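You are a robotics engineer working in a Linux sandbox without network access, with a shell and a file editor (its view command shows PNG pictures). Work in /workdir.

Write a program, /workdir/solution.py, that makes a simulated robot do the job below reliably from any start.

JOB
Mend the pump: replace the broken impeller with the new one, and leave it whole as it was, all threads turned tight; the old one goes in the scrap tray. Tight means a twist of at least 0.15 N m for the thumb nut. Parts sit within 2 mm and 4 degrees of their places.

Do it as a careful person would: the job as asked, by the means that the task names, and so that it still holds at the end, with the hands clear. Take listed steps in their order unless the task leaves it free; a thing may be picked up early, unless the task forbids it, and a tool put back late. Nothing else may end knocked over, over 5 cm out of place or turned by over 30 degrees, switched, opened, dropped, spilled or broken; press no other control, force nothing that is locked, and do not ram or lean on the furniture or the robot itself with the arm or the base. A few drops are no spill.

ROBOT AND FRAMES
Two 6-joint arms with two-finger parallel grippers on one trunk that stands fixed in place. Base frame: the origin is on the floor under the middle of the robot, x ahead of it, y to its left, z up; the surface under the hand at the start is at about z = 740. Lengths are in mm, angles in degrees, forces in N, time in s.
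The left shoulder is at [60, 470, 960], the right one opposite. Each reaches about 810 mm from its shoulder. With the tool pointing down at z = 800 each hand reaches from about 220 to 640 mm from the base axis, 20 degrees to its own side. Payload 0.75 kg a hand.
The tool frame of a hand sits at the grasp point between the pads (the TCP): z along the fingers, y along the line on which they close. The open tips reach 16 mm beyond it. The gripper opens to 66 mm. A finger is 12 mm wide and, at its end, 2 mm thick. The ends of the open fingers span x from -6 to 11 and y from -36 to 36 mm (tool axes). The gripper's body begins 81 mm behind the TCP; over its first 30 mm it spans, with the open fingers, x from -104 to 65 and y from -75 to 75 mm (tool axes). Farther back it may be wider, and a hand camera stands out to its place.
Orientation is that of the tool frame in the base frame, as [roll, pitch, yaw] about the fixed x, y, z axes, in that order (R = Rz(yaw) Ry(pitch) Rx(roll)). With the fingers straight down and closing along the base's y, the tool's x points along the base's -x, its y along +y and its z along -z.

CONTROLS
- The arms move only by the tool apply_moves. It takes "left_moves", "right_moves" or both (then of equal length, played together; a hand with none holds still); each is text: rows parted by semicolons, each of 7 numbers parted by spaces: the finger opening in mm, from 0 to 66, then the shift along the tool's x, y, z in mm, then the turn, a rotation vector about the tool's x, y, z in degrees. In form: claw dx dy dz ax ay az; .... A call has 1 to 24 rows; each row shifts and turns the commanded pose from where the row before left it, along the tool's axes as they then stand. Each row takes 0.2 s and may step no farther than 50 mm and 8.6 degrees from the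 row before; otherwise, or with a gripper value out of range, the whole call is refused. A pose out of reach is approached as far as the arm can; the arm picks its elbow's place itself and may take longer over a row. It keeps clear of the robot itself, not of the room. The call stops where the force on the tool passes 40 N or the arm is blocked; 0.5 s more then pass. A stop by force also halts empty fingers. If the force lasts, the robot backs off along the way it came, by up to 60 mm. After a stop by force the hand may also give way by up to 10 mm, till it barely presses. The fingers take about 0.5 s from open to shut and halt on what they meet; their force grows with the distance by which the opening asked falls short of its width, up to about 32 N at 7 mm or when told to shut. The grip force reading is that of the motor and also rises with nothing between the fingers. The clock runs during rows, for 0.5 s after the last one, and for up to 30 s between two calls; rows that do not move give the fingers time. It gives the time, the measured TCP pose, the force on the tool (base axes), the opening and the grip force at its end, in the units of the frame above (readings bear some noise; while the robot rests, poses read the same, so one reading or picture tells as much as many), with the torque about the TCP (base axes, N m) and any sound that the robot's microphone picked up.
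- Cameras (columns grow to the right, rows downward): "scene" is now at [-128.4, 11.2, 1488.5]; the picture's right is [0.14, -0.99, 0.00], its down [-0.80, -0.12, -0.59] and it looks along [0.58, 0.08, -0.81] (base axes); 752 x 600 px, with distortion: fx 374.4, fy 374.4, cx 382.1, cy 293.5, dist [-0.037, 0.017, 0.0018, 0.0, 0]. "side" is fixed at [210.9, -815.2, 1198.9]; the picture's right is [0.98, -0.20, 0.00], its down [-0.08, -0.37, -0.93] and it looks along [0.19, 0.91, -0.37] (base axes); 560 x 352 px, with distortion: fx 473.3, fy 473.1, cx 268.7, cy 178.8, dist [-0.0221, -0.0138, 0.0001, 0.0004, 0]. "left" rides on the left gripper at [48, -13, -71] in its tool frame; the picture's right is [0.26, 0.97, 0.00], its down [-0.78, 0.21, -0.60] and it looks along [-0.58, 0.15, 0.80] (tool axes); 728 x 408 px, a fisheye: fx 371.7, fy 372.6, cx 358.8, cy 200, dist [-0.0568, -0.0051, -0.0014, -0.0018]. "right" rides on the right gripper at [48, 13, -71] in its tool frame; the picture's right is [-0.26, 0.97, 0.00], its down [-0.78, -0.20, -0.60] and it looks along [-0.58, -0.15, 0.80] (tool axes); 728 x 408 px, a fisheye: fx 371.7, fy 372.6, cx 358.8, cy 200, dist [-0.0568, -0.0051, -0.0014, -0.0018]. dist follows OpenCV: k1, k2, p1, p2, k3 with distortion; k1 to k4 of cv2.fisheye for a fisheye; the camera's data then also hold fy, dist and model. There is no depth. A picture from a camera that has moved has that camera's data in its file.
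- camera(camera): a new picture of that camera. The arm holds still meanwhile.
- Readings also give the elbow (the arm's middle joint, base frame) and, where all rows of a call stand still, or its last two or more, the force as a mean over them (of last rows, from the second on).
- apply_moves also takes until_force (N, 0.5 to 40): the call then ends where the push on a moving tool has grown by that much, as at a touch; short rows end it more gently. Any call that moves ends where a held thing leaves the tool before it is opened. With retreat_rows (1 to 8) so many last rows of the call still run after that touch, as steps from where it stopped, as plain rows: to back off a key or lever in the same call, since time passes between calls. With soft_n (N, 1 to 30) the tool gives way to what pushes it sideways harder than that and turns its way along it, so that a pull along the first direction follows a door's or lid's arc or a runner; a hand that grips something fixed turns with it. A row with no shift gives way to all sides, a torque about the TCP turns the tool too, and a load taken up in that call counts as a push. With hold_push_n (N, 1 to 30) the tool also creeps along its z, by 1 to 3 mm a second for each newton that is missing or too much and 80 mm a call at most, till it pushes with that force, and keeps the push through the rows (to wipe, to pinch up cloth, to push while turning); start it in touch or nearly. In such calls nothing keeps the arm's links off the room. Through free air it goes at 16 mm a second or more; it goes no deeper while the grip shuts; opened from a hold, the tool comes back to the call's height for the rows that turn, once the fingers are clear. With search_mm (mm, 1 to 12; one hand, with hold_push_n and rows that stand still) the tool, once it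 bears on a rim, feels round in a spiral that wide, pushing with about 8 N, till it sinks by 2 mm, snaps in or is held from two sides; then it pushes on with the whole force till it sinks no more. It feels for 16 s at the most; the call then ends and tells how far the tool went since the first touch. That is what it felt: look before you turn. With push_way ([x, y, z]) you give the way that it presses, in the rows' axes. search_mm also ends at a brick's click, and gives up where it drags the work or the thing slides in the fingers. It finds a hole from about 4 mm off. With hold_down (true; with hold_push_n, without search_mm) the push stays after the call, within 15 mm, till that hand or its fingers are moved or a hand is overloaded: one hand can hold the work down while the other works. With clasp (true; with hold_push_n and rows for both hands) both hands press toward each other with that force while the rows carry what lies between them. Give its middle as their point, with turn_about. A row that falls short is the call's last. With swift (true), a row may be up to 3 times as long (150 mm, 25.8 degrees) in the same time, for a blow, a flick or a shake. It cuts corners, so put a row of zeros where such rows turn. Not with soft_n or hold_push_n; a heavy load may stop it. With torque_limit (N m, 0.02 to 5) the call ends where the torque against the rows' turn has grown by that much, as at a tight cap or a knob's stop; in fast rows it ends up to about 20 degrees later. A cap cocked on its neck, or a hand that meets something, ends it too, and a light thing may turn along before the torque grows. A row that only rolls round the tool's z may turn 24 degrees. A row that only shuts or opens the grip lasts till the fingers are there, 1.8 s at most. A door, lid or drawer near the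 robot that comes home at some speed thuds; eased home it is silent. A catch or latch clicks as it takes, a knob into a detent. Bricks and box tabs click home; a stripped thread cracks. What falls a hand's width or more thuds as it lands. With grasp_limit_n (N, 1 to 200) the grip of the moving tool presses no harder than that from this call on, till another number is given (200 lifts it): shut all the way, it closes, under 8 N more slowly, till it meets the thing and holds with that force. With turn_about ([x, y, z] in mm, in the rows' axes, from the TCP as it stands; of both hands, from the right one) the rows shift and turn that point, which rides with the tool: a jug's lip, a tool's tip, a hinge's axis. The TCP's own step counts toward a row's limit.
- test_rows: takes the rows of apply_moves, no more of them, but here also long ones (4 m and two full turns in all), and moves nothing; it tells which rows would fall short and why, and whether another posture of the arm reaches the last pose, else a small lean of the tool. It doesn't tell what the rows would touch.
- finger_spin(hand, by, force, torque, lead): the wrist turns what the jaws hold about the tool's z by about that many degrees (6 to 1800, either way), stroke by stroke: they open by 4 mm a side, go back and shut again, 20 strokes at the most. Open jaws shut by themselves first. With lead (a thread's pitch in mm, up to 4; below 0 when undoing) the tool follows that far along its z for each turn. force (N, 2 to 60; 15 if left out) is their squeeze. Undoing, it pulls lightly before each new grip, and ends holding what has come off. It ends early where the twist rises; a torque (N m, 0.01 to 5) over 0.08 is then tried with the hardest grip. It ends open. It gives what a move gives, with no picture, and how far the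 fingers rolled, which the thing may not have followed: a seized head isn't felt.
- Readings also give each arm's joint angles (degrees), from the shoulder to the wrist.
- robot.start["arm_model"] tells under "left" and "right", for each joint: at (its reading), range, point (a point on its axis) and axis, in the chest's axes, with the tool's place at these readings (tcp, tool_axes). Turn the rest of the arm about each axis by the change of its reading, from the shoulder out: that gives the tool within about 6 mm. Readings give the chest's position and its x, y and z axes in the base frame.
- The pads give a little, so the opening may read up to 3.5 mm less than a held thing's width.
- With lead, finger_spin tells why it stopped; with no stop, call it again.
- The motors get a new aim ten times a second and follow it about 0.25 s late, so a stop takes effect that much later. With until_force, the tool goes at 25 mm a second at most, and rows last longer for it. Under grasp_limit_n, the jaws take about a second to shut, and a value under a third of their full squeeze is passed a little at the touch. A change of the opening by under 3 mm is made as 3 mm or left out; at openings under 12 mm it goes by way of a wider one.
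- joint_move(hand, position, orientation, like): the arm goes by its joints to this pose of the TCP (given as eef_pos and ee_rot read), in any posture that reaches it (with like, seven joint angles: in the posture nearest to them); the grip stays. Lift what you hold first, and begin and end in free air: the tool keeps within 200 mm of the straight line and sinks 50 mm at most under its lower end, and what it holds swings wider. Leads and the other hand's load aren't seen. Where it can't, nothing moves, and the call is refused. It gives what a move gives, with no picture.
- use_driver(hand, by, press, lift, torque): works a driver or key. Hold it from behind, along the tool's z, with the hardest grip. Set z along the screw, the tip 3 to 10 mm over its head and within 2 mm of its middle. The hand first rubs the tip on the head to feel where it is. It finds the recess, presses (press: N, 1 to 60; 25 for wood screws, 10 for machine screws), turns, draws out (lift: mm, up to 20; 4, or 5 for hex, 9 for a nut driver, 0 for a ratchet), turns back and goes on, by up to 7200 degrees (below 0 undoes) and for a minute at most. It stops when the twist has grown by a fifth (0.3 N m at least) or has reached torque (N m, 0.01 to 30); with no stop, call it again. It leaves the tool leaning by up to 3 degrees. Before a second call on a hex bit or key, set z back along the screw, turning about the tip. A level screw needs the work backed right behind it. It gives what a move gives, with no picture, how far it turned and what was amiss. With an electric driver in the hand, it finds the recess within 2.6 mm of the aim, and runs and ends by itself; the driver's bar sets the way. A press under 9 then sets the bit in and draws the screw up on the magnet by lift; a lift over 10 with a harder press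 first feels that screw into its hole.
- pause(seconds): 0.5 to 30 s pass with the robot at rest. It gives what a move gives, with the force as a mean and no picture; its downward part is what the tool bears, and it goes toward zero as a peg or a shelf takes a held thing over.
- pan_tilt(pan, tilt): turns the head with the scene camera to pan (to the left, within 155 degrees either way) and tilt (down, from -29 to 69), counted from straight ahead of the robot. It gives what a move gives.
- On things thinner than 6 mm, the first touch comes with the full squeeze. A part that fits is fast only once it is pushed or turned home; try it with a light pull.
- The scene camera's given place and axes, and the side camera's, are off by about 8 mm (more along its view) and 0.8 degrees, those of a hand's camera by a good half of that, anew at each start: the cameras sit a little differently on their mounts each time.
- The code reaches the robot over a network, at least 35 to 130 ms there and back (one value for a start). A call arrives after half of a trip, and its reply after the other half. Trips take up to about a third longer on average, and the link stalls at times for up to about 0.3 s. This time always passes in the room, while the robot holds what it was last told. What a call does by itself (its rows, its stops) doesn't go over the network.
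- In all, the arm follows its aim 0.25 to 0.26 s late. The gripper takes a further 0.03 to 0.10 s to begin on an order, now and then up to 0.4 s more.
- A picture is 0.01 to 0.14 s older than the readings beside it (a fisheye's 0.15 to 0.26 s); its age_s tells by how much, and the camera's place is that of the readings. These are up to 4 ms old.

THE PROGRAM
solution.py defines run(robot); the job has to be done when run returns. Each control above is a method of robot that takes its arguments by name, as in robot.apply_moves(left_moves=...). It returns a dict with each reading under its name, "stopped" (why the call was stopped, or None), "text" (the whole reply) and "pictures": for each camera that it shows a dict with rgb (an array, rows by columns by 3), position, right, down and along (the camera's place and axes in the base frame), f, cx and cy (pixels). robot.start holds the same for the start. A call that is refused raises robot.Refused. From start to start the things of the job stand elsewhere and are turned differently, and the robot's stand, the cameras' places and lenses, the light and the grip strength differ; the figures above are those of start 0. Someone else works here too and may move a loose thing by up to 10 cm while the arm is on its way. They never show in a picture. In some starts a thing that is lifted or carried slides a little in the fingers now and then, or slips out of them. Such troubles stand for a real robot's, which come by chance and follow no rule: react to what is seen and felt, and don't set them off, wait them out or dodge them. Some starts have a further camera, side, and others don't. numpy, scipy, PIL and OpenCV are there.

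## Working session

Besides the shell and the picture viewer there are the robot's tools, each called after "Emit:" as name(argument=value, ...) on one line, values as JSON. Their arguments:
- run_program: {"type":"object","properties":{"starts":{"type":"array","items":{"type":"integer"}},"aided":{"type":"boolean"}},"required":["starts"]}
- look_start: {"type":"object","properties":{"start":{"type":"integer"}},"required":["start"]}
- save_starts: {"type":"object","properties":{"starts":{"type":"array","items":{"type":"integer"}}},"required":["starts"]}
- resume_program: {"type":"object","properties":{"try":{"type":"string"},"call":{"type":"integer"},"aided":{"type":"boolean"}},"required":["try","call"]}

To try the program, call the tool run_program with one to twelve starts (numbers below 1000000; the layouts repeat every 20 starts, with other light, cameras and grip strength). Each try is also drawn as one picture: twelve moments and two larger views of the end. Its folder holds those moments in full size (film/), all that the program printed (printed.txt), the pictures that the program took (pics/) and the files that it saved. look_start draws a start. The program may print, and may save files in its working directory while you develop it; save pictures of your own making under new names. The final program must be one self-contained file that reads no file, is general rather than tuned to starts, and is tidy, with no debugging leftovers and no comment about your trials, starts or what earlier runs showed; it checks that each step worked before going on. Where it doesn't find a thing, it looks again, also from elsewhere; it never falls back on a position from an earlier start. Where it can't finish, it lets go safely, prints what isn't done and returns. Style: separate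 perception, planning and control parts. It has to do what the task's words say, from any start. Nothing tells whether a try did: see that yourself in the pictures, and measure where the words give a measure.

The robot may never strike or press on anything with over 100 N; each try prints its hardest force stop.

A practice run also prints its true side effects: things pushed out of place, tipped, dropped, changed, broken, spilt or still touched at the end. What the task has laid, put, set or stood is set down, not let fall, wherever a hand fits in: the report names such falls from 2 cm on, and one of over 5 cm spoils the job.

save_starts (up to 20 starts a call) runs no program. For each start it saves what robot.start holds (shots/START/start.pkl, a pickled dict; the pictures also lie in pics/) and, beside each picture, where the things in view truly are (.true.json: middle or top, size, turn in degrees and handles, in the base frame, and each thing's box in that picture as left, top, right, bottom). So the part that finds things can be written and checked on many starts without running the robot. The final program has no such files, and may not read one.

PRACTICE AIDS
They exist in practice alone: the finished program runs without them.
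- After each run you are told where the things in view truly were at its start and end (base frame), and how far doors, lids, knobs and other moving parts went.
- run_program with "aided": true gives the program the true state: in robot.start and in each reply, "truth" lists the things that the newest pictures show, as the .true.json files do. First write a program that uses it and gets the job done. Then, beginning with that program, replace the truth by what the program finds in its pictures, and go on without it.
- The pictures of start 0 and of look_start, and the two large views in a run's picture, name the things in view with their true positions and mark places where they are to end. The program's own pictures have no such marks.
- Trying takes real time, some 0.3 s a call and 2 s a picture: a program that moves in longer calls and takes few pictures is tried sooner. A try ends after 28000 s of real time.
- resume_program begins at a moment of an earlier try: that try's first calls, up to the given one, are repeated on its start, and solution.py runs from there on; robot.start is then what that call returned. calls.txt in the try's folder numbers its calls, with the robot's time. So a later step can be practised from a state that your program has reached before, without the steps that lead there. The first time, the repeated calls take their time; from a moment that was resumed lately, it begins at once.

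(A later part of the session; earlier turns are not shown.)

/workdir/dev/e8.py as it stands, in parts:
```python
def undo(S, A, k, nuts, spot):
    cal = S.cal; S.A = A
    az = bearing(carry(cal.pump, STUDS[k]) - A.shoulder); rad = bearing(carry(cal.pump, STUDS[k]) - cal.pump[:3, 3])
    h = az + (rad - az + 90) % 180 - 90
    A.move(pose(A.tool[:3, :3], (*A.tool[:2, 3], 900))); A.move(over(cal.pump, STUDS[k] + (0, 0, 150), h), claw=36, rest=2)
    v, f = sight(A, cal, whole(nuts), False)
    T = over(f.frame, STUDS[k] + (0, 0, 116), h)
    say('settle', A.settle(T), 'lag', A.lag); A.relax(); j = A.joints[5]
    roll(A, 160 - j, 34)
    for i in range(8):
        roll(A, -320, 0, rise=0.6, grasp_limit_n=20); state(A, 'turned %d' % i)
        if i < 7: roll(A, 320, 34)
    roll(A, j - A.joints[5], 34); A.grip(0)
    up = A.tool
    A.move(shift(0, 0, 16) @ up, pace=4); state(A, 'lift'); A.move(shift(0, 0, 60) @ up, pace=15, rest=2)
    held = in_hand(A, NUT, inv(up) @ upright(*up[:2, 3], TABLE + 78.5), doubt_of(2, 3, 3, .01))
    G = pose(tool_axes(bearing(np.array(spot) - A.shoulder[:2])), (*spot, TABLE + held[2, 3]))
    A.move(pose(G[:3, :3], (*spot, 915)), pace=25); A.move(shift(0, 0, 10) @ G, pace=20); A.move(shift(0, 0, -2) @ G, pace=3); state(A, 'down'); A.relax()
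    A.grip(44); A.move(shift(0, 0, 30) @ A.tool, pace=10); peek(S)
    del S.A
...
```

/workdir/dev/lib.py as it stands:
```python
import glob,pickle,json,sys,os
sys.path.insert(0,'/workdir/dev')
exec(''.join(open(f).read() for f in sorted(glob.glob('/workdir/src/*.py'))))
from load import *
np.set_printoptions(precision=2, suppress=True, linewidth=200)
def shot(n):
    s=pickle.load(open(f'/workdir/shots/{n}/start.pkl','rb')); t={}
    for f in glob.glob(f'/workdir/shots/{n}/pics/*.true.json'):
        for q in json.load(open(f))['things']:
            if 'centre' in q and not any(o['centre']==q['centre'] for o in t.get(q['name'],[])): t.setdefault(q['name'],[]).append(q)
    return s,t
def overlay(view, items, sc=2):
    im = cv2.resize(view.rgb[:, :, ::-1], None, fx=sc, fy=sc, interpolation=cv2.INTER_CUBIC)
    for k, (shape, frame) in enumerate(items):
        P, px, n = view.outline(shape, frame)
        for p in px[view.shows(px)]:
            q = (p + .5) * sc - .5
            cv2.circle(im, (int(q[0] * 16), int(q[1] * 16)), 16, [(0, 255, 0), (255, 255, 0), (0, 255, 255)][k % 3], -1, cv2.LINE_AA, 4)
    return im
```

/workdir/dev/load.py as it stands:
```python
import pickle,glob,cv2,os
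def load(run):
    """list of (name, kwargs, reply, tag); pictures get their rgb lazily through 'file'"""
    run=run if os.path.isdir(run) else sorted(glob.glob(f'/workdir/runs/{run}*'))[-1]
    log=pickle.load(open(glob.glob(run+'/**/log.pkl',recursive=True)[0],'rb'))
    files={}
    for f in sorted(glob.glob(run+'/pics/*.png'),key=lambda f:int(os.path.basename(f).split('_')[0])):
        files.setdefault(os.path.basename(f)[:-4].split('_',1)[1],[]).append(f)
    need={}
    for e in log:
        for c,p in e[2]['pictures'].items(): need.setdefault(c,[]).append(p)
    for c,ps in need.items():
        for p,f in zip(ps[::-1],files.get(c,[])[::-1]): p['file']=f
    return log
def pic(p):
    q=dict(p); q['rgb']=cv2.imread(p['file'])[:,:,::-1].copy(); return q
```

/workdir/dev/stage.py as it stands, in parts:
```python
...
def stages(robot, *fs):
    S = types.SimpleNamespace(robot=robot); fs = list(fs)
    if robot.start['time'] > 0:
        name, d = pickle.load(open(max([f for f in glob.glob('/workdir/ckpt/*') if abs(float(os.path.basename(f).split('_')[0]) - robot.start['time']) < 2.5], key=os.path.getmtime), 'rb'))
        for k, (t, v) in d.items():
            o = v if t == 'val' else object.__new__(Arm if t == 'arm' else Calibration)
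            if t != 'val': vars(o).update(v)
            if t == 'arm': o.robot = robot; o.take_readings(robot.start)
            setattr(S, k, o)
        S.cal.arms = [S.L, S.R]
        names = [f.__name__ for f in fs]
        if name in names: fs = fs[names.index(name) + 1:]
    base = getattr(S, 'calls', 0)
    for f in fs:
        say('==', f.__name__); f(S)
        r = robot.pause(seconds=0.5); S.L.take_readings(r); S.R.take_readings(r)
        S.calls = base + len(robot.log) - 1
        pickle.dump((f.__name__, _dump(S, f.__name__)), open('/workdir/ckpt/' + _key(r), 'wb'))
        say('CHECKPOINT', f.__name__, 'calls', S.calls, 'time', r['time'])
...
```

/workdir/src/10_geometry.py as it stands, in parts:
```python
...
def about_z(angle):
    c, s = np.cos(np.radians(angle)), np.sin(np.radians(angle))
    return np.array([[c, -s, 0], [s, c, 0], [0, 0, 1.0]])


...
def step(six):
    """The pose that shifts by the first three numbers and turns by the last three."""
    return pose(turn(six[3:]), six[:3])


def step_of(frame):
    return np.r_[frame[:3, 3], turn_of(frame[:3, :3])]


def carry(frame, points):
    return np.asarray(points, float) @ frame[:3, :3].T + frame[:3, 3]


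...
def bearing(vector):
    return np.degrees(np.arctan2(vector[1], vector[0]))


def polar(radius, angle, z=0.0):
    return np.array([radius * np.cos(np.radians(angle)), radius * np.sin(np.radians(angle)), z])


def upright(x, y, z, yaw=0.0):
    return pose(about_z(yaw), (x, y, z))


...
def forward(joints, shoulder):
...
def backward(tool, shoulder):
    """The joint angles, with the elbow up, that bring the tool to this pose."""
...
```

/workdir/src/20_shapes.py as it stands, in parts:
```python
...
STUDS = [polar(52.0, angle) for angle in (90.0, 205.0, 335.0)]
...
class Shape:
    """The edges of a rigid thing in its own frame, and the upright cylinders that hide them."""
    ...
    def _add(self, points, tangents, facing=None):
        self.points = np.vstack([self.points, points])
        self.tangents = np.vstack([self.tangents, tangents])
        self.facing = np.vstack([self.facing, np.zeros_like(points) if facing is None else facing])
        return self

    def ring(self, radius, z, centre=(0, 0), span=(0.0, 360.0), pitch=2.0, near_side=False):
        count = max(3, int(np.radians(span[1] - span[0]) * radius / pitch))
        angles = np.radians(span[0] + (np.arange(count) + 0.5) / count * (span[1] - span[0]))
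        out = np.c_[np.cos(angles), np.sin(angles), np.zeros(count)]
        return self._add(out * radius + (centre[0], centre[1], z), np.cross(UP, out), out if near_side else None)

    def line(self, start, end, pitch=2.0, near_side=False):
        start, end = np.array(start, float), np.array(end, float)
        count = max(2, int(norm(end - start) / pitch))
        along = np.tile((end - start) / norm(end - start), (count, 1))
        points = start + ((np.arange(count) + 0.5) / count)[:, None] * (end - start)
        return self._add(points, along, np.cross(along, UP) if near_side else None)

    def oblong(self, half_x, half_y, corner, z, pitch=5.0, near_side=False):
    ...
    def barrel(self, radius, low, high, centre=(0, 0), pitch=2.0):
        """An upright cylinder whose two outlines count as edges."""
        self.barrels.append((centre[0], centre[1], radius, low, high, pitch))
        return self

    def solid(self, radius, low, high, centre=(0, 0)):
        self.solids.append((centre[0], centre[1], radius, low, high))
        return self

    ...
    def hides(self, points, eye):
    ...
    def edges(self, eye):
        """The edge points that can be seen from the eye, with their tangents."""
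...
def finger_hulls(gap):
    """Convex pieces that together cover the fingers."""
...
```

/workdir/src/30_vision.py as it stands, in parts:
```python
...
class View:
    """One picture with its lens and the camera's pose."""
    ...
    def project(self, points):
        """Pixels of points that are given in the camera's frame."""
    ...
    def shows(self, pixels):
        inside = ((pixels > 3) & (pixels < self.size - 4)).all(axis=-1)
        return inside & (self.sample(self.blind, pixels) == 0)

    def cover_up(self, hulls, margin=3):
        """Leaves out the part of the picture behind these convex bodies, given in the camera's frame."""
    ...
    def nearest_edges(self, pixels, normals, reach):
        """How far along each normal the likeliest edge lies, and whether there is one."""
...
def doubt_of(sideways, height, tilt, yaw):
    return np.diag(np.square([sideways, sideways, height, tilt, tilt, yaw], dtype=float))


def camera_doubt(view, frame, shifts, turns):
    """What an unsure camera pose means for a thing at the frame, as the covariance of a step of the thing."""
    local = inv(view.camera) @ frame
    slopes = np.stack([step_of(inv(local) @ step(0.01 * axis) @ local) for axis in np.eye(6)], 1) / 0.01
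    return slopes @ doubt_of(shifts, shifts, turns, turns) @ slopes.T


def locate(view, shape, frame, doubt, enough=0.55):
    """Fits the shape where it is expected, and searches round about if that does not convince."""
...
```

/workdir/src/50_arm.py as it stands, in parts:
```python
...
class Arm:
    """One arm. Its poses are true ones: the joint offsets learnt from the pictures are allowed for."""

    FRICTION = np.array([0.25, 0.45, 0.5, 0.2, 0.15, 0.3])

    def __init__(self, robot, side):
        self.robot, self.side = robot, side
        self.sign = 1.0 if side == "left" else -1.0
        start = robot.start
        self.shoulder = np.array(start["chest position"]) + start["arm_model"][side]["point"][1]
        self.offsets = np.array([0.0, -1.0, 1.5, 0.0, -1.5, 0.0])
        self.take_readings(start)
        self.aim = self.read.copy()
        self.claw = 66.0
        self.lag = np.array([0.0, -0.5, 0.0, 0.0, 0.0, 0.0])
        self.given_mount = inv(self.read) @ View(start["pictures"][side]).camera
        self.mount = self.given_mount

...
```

View /workdir/view/a.png

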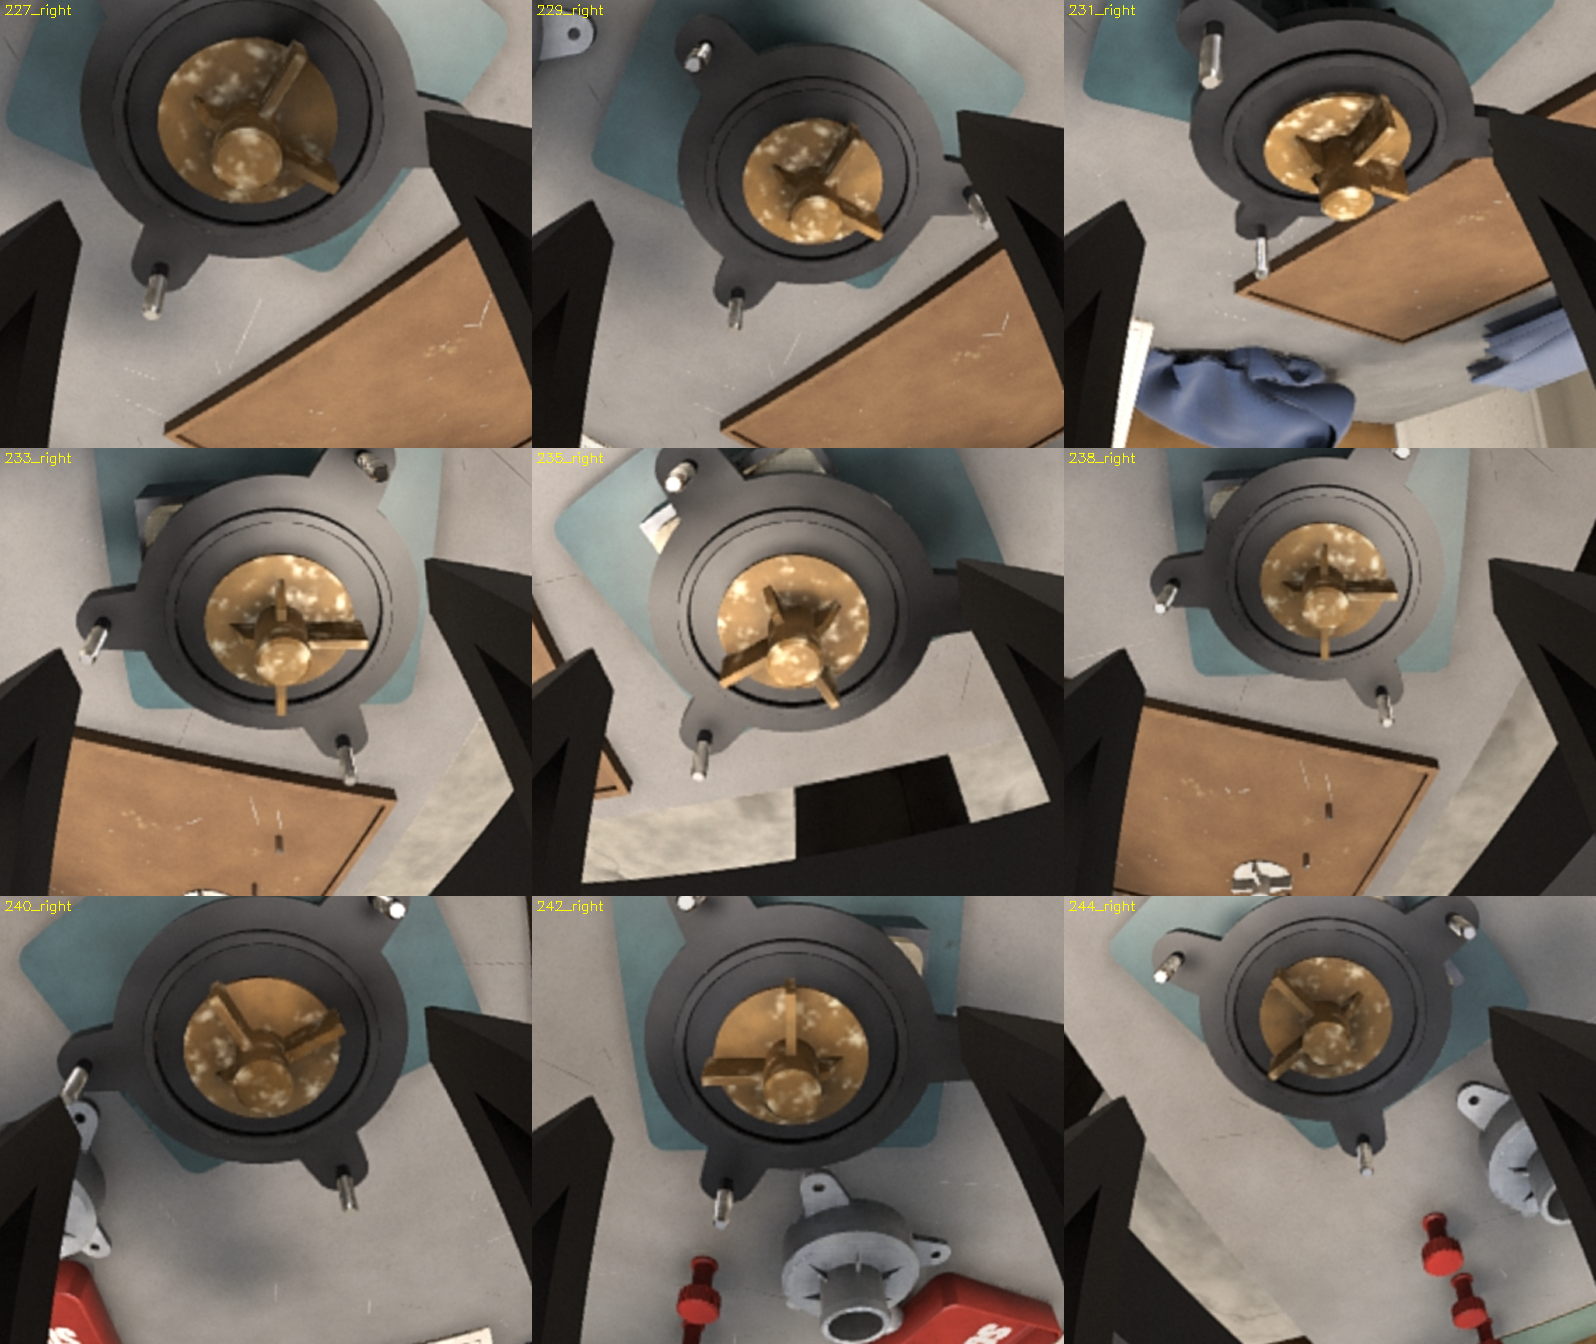

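View /workdir/view/b.png

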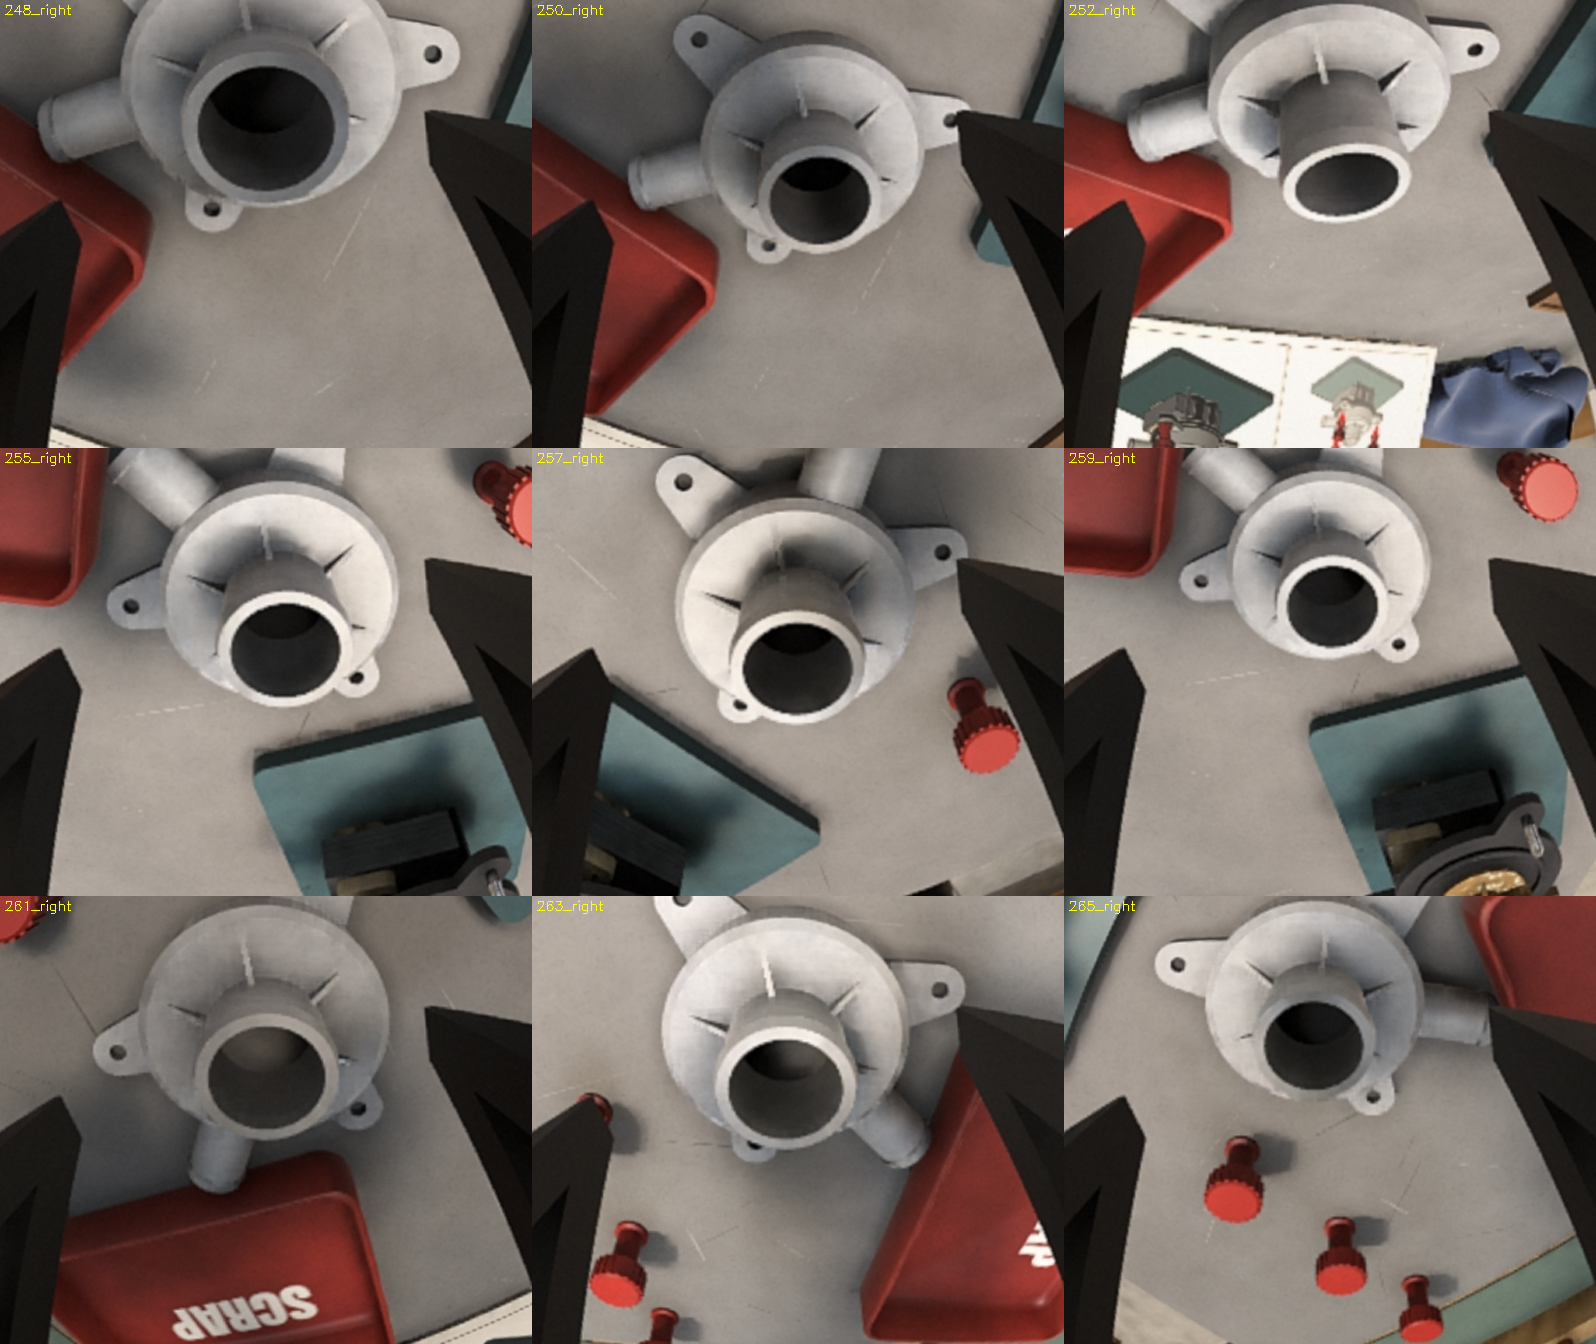

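```bash
cd /workdir && cat > dev/bundle.py <<'EOF'
from lib import *
def raw(shape, eye):
    """all edge points, tangents, and mask"""
    s=Shape()._add(shape.points,shape.tangents); s.barrels=shape.barrels
    P,T=s.edges(eye); n=len(shape.points); way=eye-shape.points
    ok=np.ones(len(P),bool); ok[:n]=~shape.facing.any(axis=1)|((way*shape.facing).sum(1)>0.12*norm(way,axis=1))
    return P,T,ok&~shape.hides(P,eye)
def bundle(items,par,make,keys,rng=3,reg=.05):
    obs=[]; base=make(par); alt={}
    for v,F in items:
        loc=inv(v.camera)@F; eye=inv(loc)[:3,3]; P,T,ok=raw(base,eye)
        px=v.project(carry(loc,P)); al=v.project(carry(loc,P+.1*T))-px; al/=norm(al,axis=1)[:,None]+1e-12; n=np.c_[al[:,1],-al[:,0]]
        ok&=v.shows(px); d,g=v.nearest_edges(px[ok],n[ok],rng)
        J=np.stack([((v.project(carry(loc@step(.01*e),P[ok]))-px[ok])*n[ok]).sum(1)*100 for e in np.eye(6)],1)
        K=[]
        for k in keys:
            for h in (.003,-.003):
                if (k,h) not in alt: alt[k,h]=make({**par,k:par[k]+h})
                Q=raw(alt[k,h],eye)[0]
                if len(Q)==len(P): break
            K.append(((v.project(carry(loc,Q[ok]))-px[ok])*n[ok]).sum(1)/h)
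        obs.append((J,np.stack(K,1),d,g))
    n=len(keys); A=np.zeros((sum(len(o[2]) for o in obs),n+6*len(obs))); i=0
    for k,(J,K,d,g) in enumerate(obs): A[i:i+len(d),:n]=K; A[i:i+len(d),n+6*k:n+6*k+6]=J; i+=len(d)
    d=np.concatenate([o[2] for o in obs]); g=np.concatenate([o[3] for o in obs]); x=np.zeros(A.shape[1])
    for _ in range(5):
        w=g/(1+((d-A@x)/(rng/3))**2)**2; H=(A.T*w)@A+reg*np.eye(len(x)); x=np.linalg.solve(H,(A.T*w)@d)
    for k,dx in zip(keys,x): par[k]+=dx
    bundle.sd=dict(zip(keys,np.sqrt(np.diag(inv(H)))[:n]*.5)); bundle.share=np.mean(g&(abs(d-A@x)<.9))
    return [(v,F@step(x[n+6*k:n+6*k+6])) for k,(v,F) in enumerate(items)]
def report(par): print('share %.2f'%bundle.share,' '.join('%s=%.2f(%.2f)'%(k,x,bundle.sd.get(k,0)) for k,x in par.items()))
def fromfile(f):
    p=json.load(open(f[:-4]+'.json')); p=p.get('camera',p) if isinstance(p.get('camera'),dict) else p; p['file']=f; return pic(p)
def sheet(name,ims,cols,box=None,sc=1):
    if box: ims=[i[box[1]:box[3],box[0]:box[2]] for i in ims]
    while len(ims)%cols: ims.append(np.zeros_like(ims[0]))
    im=np.vstack([np.hstack(ims[k:k+cols]) for k in range(0,len(ims),cols)])
    cv2.imwrite('/workdir/view/'+name,cv2.resize(im,None,fx=sc,fy=sc,interpolation=cv2.INTER_AREA))
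def ckpt(name):
    import __main__; __main__.Fit=Fit
    return pickle.load(open('/workdir/ckpt/'+name,'rb'))[1]
def handview(p,arm,gap=66):
    """arm: dict of Arm attributes"""
    v=View(p); read=v.camera@inv(arm['given_mount']); v.camera=forward(backward(read,arm['shoulder'])+arm['offsets'],arm['shoulder'])@arm['mount']
    v.cover_up([carry(inv(arm['mount']),h) for h in finger_hulls(gap)]); return v
EOF
cat > dev/f1.py <<'EOF'
from bundle import *
d=ckpt('430.1_1905'); R=d['R'][1]; pl=d['cal'][1]['place']; W=upright(pl[0],pl[1],740,pl[2]); print(pl)
log=load('017_start0'); ps=[e[2]['pictures']['right'] for e in log if 'right' in e[2]['pictures'] and 'file' in e[2]['pictures']['right']]
by={int(os.path.basename(p['file'])[:3]):p for p in ps}
print([ (t['name'],t.get('centre'),t.get('yaw'),t.get('size')) for t in log[-3][2].get('truth',[]) or log[-4][2].get('truth',[]) or log[-2][2].get('truth',[]) ][:12])
par=dict(fr=42,fz=68,oi=31,oo=33,oiz=68,ooz=68,er=9.5,ea=20,sr=2.5,sz=88,dr=22,dz=73,hr=7,hz=93,vz=85,vr=22,vt=1,va=0,fb=62)
def make(p):
    s=Shape().oblong(74.4,64.4,8.3,14.5).oblong(75.2,65.1,8.3,7.5,near_side=True)
    for a,b in ((90,205),(205,335),(335,450)): s.ring(p['fr'],p['fz'],span=(a+17,b-17))
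    s.ring(p['oi'],p['oiz'],pitch=3).ring(p['oo'],p['ooz'],pitch=3)
    for S in STUDS:
        a=bearing(S); s.ring(p['er'],p['fz'],S,(a-70,a+70),1.5).barrel(p['sr'],72,86,S).ring(p['sr'],p['sz'],S,pitch=1).solid(2.5,68,88,S).solid(9,62,68,S)
        for sg in (-1,1):
            u=S+polar(p['er'],a+sg*(90-p['ea']),p['fz']); s.line(u,u+polar(11,a+sg*(180-p['ea'])),1.5)
    s.ring(p['dr'],p['dz']).ring(p['hr'],p['hz'],pitch=1.2).barrel(p['hr'],87,92,pitch=1.2).solid(7,70,93).solid(22,70,73).solid(41,62,68).solid(38,14,60)
    return s
items=[]
for n in (227,229,231,233,235,238,240,242,244):
    v=handview(pic(by[n]),R); f=locate(v,make(par),W,camera_doubt(v,W,4,2)+doubt_of(1,1,.1,1),.9); print(n,f.share,f.count,step_of(inv(W)@f.frame)); items.append((v,f.frame))
keys=[k for k in par if k not in('vz','vr','vt','va','fb')]
for r in (8,6,5,4,4,3,3,2,2,2): items=bundle(items,par,make,keys,r)
report(par); pickle.dump(items,open('view/motor_items.pkl','wb'))
sheet('a.png',[overlay(v,[(make(par),F)]) for v,F in items[:6]],3,(360,40,1120,680),.8)
EOF
cd dev && python3 f1.py 2>&1 | tail -20; ls /workdir/dev/view 2>/dev/null
```

```text
[334.16   7.26 -73.73]
[('pump motor', [335.0, 4.0, 784.0], -74.0, [150.0, 130.0, 88.0]), ('pump cover', [418.0, -135.0, 768.0], -79.0, [117.0, 98.0, 55.0]), ('new impeller', [309.0, 265.0, 757.0], 24.0, [46.0, 46.0, 22.0]), ('thumb nut', [332.0, -238.0, 758.0], -19.0, [24.0, 24.0, 36.0]), ('thumb nut', [335.0, -304.0, 758.0], -140.0, [24.0, 24.0, 36.0]), ('thumb nut', [330.0, -171.0, 758.0], -53.0, [24.0, 24.0, 36.0]), ('broken impeller', [334.0, 5.0, 822.0], -74.0, [44.0, 44.0, 22.0]), ('scrap tray', None, 78.0, [136.0, 106.0]), ('scrap tray', [510.0, -222.0, 755.0], -102.0, [150.0, 120.0, 30.0]), ('brown parts board', [379.0, 228.0, 749.0], -91.0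, [210.0, 300.0, 18.0]), ('pump leaflet', [718.0, -102.0, 873.0], -90.0, [420.0, 193.0, 265.0]), ('blue plug', [424.0, -418.0, 770.0], -90.0, [22.0, 13.0, 49.0])]
227 0.49888641425389757 449 [ 0.19 -0.27 -1.13 -0.73 -0.23 -0.19]
229 0.5037878787878788 528 [ 0.12 -0.3  -0.37  0.04 -0.05 -0.09]
231 0.5686695278969958 466 [ 1.16 -0.89 -0.14 -0.24 -0.43  0.29]
233 0.5413669064748201 556 [-0.19  0.15 -0.45  0.03  0.01  0.05]
235 0.5627450980392157 510 [ 0.03  0.2   0.05  0.17 -0.13 -0.36]
238 0.5619389587073609 557 [-0.06 -0.01 -0.23  0.11 -0.01 -0.14]
240 0.5055555555555555 540 [ 0.16  0.17 -0.57  0.16  0.12  0.08]
242 0.5481927710843374 498 [-0.35  0.15 -0.24  0.23  0.11 -0.16]
244 0.5443262411347518 564 [-0.33  0.34 -0.26  0.12 -0.17 -0.12]
share 0.90 fr=41.84(0.02) fz=69.27(0.06) oi=31.46(2.24) oo=32.38(2.24) oiz=67.46(2.24) ooz=67.63(2.24) er=8.87(0.02) ea=6.59(0.18) sr=1.65(0.02) sz=89.11(0.07) dr=21.00(0.01) dz=74.35(0.07) hr=7.05(0.01) hz=93.11(0.07) vz=85.00(0.00) vr=22.00(0.00) vt=1.00(0.00) va=0.00(0.00) fb=62.00(0.00)
Traceback (most recent call last):
  File "/workdir/dev/f1.py", line 22, in <module>
    report(par); pickle.dump(items,open('view/motor_items.pkl','wb'))
                                   ~~~~^^^^^^^^^^^^^^^^^^^^^^^^^^^^^
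FileNotFoundError: [Errno 2] No such file or directory: 'view/motor_items.pkl'
```

```bash
cd /workdir && sed -i "s/oi=31,oo=33,oiz=68,ooz=68,er=9.5,ea=20,sr=2.5/oi=32,oo=35,oiz=68,ooz=69,er=8.9,ea=7,sr=2.2/; s/fr=42,fz=68/fr=42,fz=69/; s/dr=22,dz=73/dr=21,dz=74/; s/for r in (8,6,5,4,4,3,3,2,2,2)/for r in (4,3,3,2,2,2)/" dev/f1.py && python3 dev/f1.py | tail -1
```

```text
share 0.78 fr=41.78(0.02) fz=69.44(0.06) oi=31.73(0.02) oo=33.14(0.02) oiz=68.71(0.07) ooz=70.21(0.08) er=8.82(0.02) ea=6.85(0.18) sr=2.37(0.01) sz=87.50(0.08) dr=20.97(0.01) dz=74.53(0.06) hr=7.04(0.01) hz=93.31(0.07) vz=85.00(0.00) vr=22.00(0.00) vt=1.00(0.00) va=0.00(0.00) fb=62.00(0.00)
```

View /workdir/view/a.png

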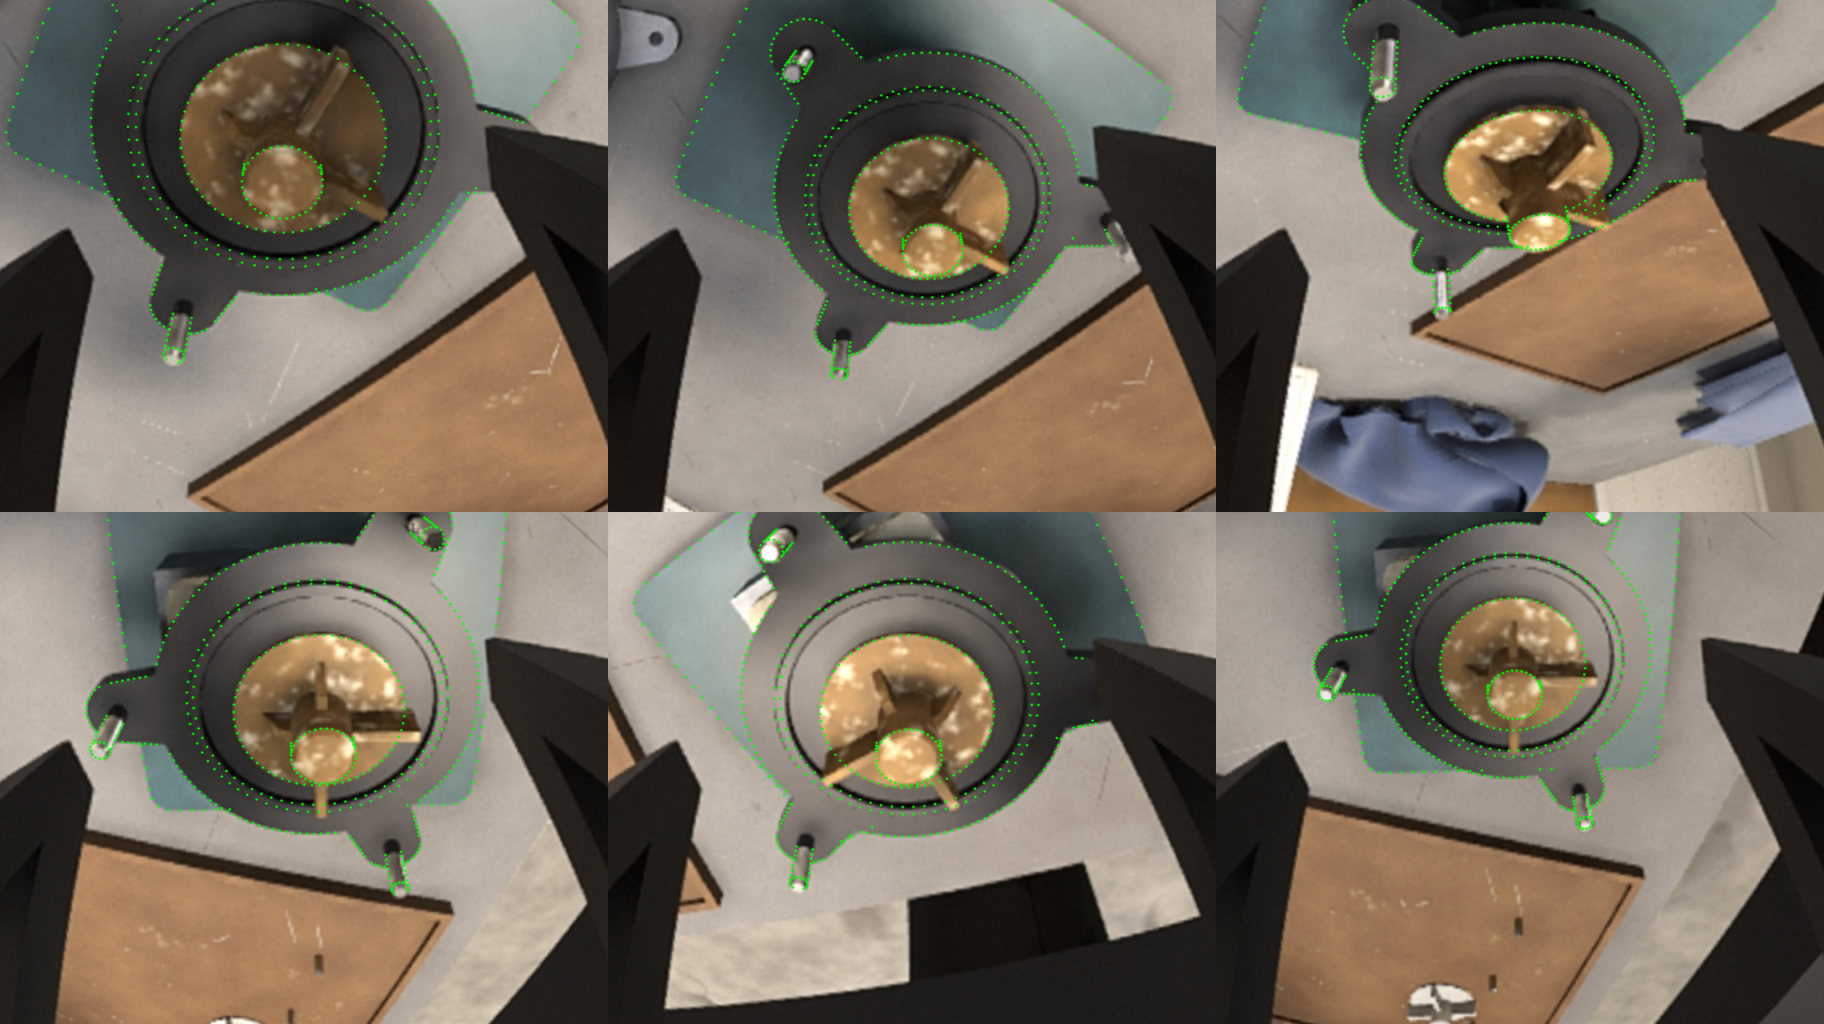

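```bash
cd /workdir && cat > dev/f2.py <<'EOF'
from bundle import *
d=ckpt('430.1_1905'); R=d['R'][1]
log=load('017_start0'); ps=[e[2]['pictures']['right'] for e in log if 'right' in e[2]['pictures'] and 'file' in e[2]['pictures']['right']]
by={int(os.path.basename(p['file'])[:3]):p for p in ps}
W=upright(412,-135,740,-79)
par=dict(to=17.2,ti=13.9,tz=55,cr=34.1,cz=27.3,br=37.2,bz=24.4,er=9,ez=5,ea=7,hr=3,oa=35,oz=15,orad=11,ol=65,a0=90,a1=205,a2=335)
def make(p):
    s=Shape().ring(p['to'],p['tz']).ring(p['ti'],p['tz']).barrel(p['to'],38,53).ring(p['cr'],p['cz'],pitch=4).ring(p['br'],p['bz'],pitch=3)
    for a in (p['a0'],p['a1'],p['a2']):
        S=polar(52,a); s.ring(p['er'],p['ez'],S,(a-80,a+80),1.5).ring(p['hr'],p['ez'],S,pitch=1.2).solid(8.5,0,4,S)
        for sg in (-1,1):
            u=S+polar(p['er'],a+sg*(90-p['ea']),p['ez']); s.line(u,u+polar(13,a+sg*(180-p['ea'])),1.5)
    for sg in (-1,1): s.line(about_z(p['oa'])@(40,sg*p['orad'],p['oz']),about_z(p['oa'])@(58,sg*p['orad'],p['oz']))
    s.solid(17.2, 20, 55).solid(34.1, 0, 27.3).solid(37.2, 0, 24.4)
    return s
items=[]
for n in (248,250,252,255,257,259,261,263,265):
    v=handview(pic(by[n]),R); f=locate(v,make(par),W,camera_doubt(v,W,4,2)+doubt_of(4,1,.1,5),.9); print(n,f.share,f.count,step_of(f.frame)); items.append((v,f.frame))
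keys=[k for k in par if k not in('tz','a0','ol')]
for r in (6,5,4,4,3,3,2,2,2): items=bundle(items,par,make,keys,r)
report(par)
sheet('a.png',[overlay(v,[(make(par),F)]) for v,F in items[:6]],3,(360,0,1120,560),.8)
items=pickle.load(open('view/motor_items.pkl','rb'))
par=dict(dr=21,dz=74.5,hr=7.04,hz=93.3,vz=85,vr=23,vt=1.2,va=0,fr=41.8)
def make(p):
    s=Shape().oblong(74.4,64.4,8.3,14.5)
    for a,b in ((90,205),(205,335),(335,450)): s.ring(p['fr'],69.4,span=(a+17,b-17))
    for S in STUDS: a=bearing(S); s.ring(8.85,69.4,S,(a-70,a+70),1.5).solid(9,62,68,S)
    s.ring(p['dr'],p['dz']).ring(p['hr'],p['hz'],pitch=1.2).barrel(p['hr'],87,92,pitch=1.2).solid(7,70,93).solid(21,70,74).solid(41,62,68).solid(38,14,60)
    for a in VA:
        A=about_z(a+p['va'])
        for sg in (-1,1): s.line(A@(9,sg*p['vt'],p['vz']),A@(22,sg*p['vt'],p['vz']),1.2)
        s.line(A@(p['vr'],-1,p['vz']),A@(p['vr'],1,p['vz']),.6)
    return s
VA=(0,90,180,270)
sheet('b.png',[overlay(v,[(make(par),F)],4) for v,F in items[:6]],3,(1100,300,1900,1000),.7)
EOF
python3 dev/f2.py
```

```text
248 0.7515337423312883 326 [ 406.32 -131.15  740.17    0.36   -0.08  -78.73]
250 0.7926136363636364 352 [ 406.12 -131.57  740.28    0.06   -0.14  -78.66]
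252 0.8364779874213837 318 [ 405.85 -131.46  740.46    0.16   -0.15  -78.78]
255 0.8 345 [ 405.64 -131.19  740.01   -0.02   -0.19  -78.61]
257 0.7932011331444759 353 [ 405.6  -130.74  740.69    0.09   -0.12  -78.53]
259 0.7816711590296496 371 [ 405.78 -130.94  740.04    0.1    -0.17  -78.7 ]
261 0.7941176470588235 340 [ 406.42 -131.5   740.24    0.19   -0.37  -78.75]
263 0.8230337078651685 356 [ 406.21 -131.38  740.35    0.24   -0.13  -78.71]
265 0.7480314960629921 381 [ 405.56 -131.27  741.87   -0.15   -0.19  -79.03]Traceback (most recent call last):
  File "/workdir/dev/f2.py", line 20, in <module>
    for r in (6,5,4,4,3,3,2,2,2): items=bundle(items,par,make,keys,r)
                                        ~~~~~~^^^^^^^^^^^^^^^^^^^^^^^
  File "/workdir/dev/bundle.py", line 21, in bundle
    K.append(((v.project(carry(loc,Q[ok]))-px[ok])*n[ok]).sum(1)/h)
                                   ~^^^^
IndexError: boolean index did not match indexed array along axis 0; size of axis is 396 but size of corresponding boolean axis is 395
```

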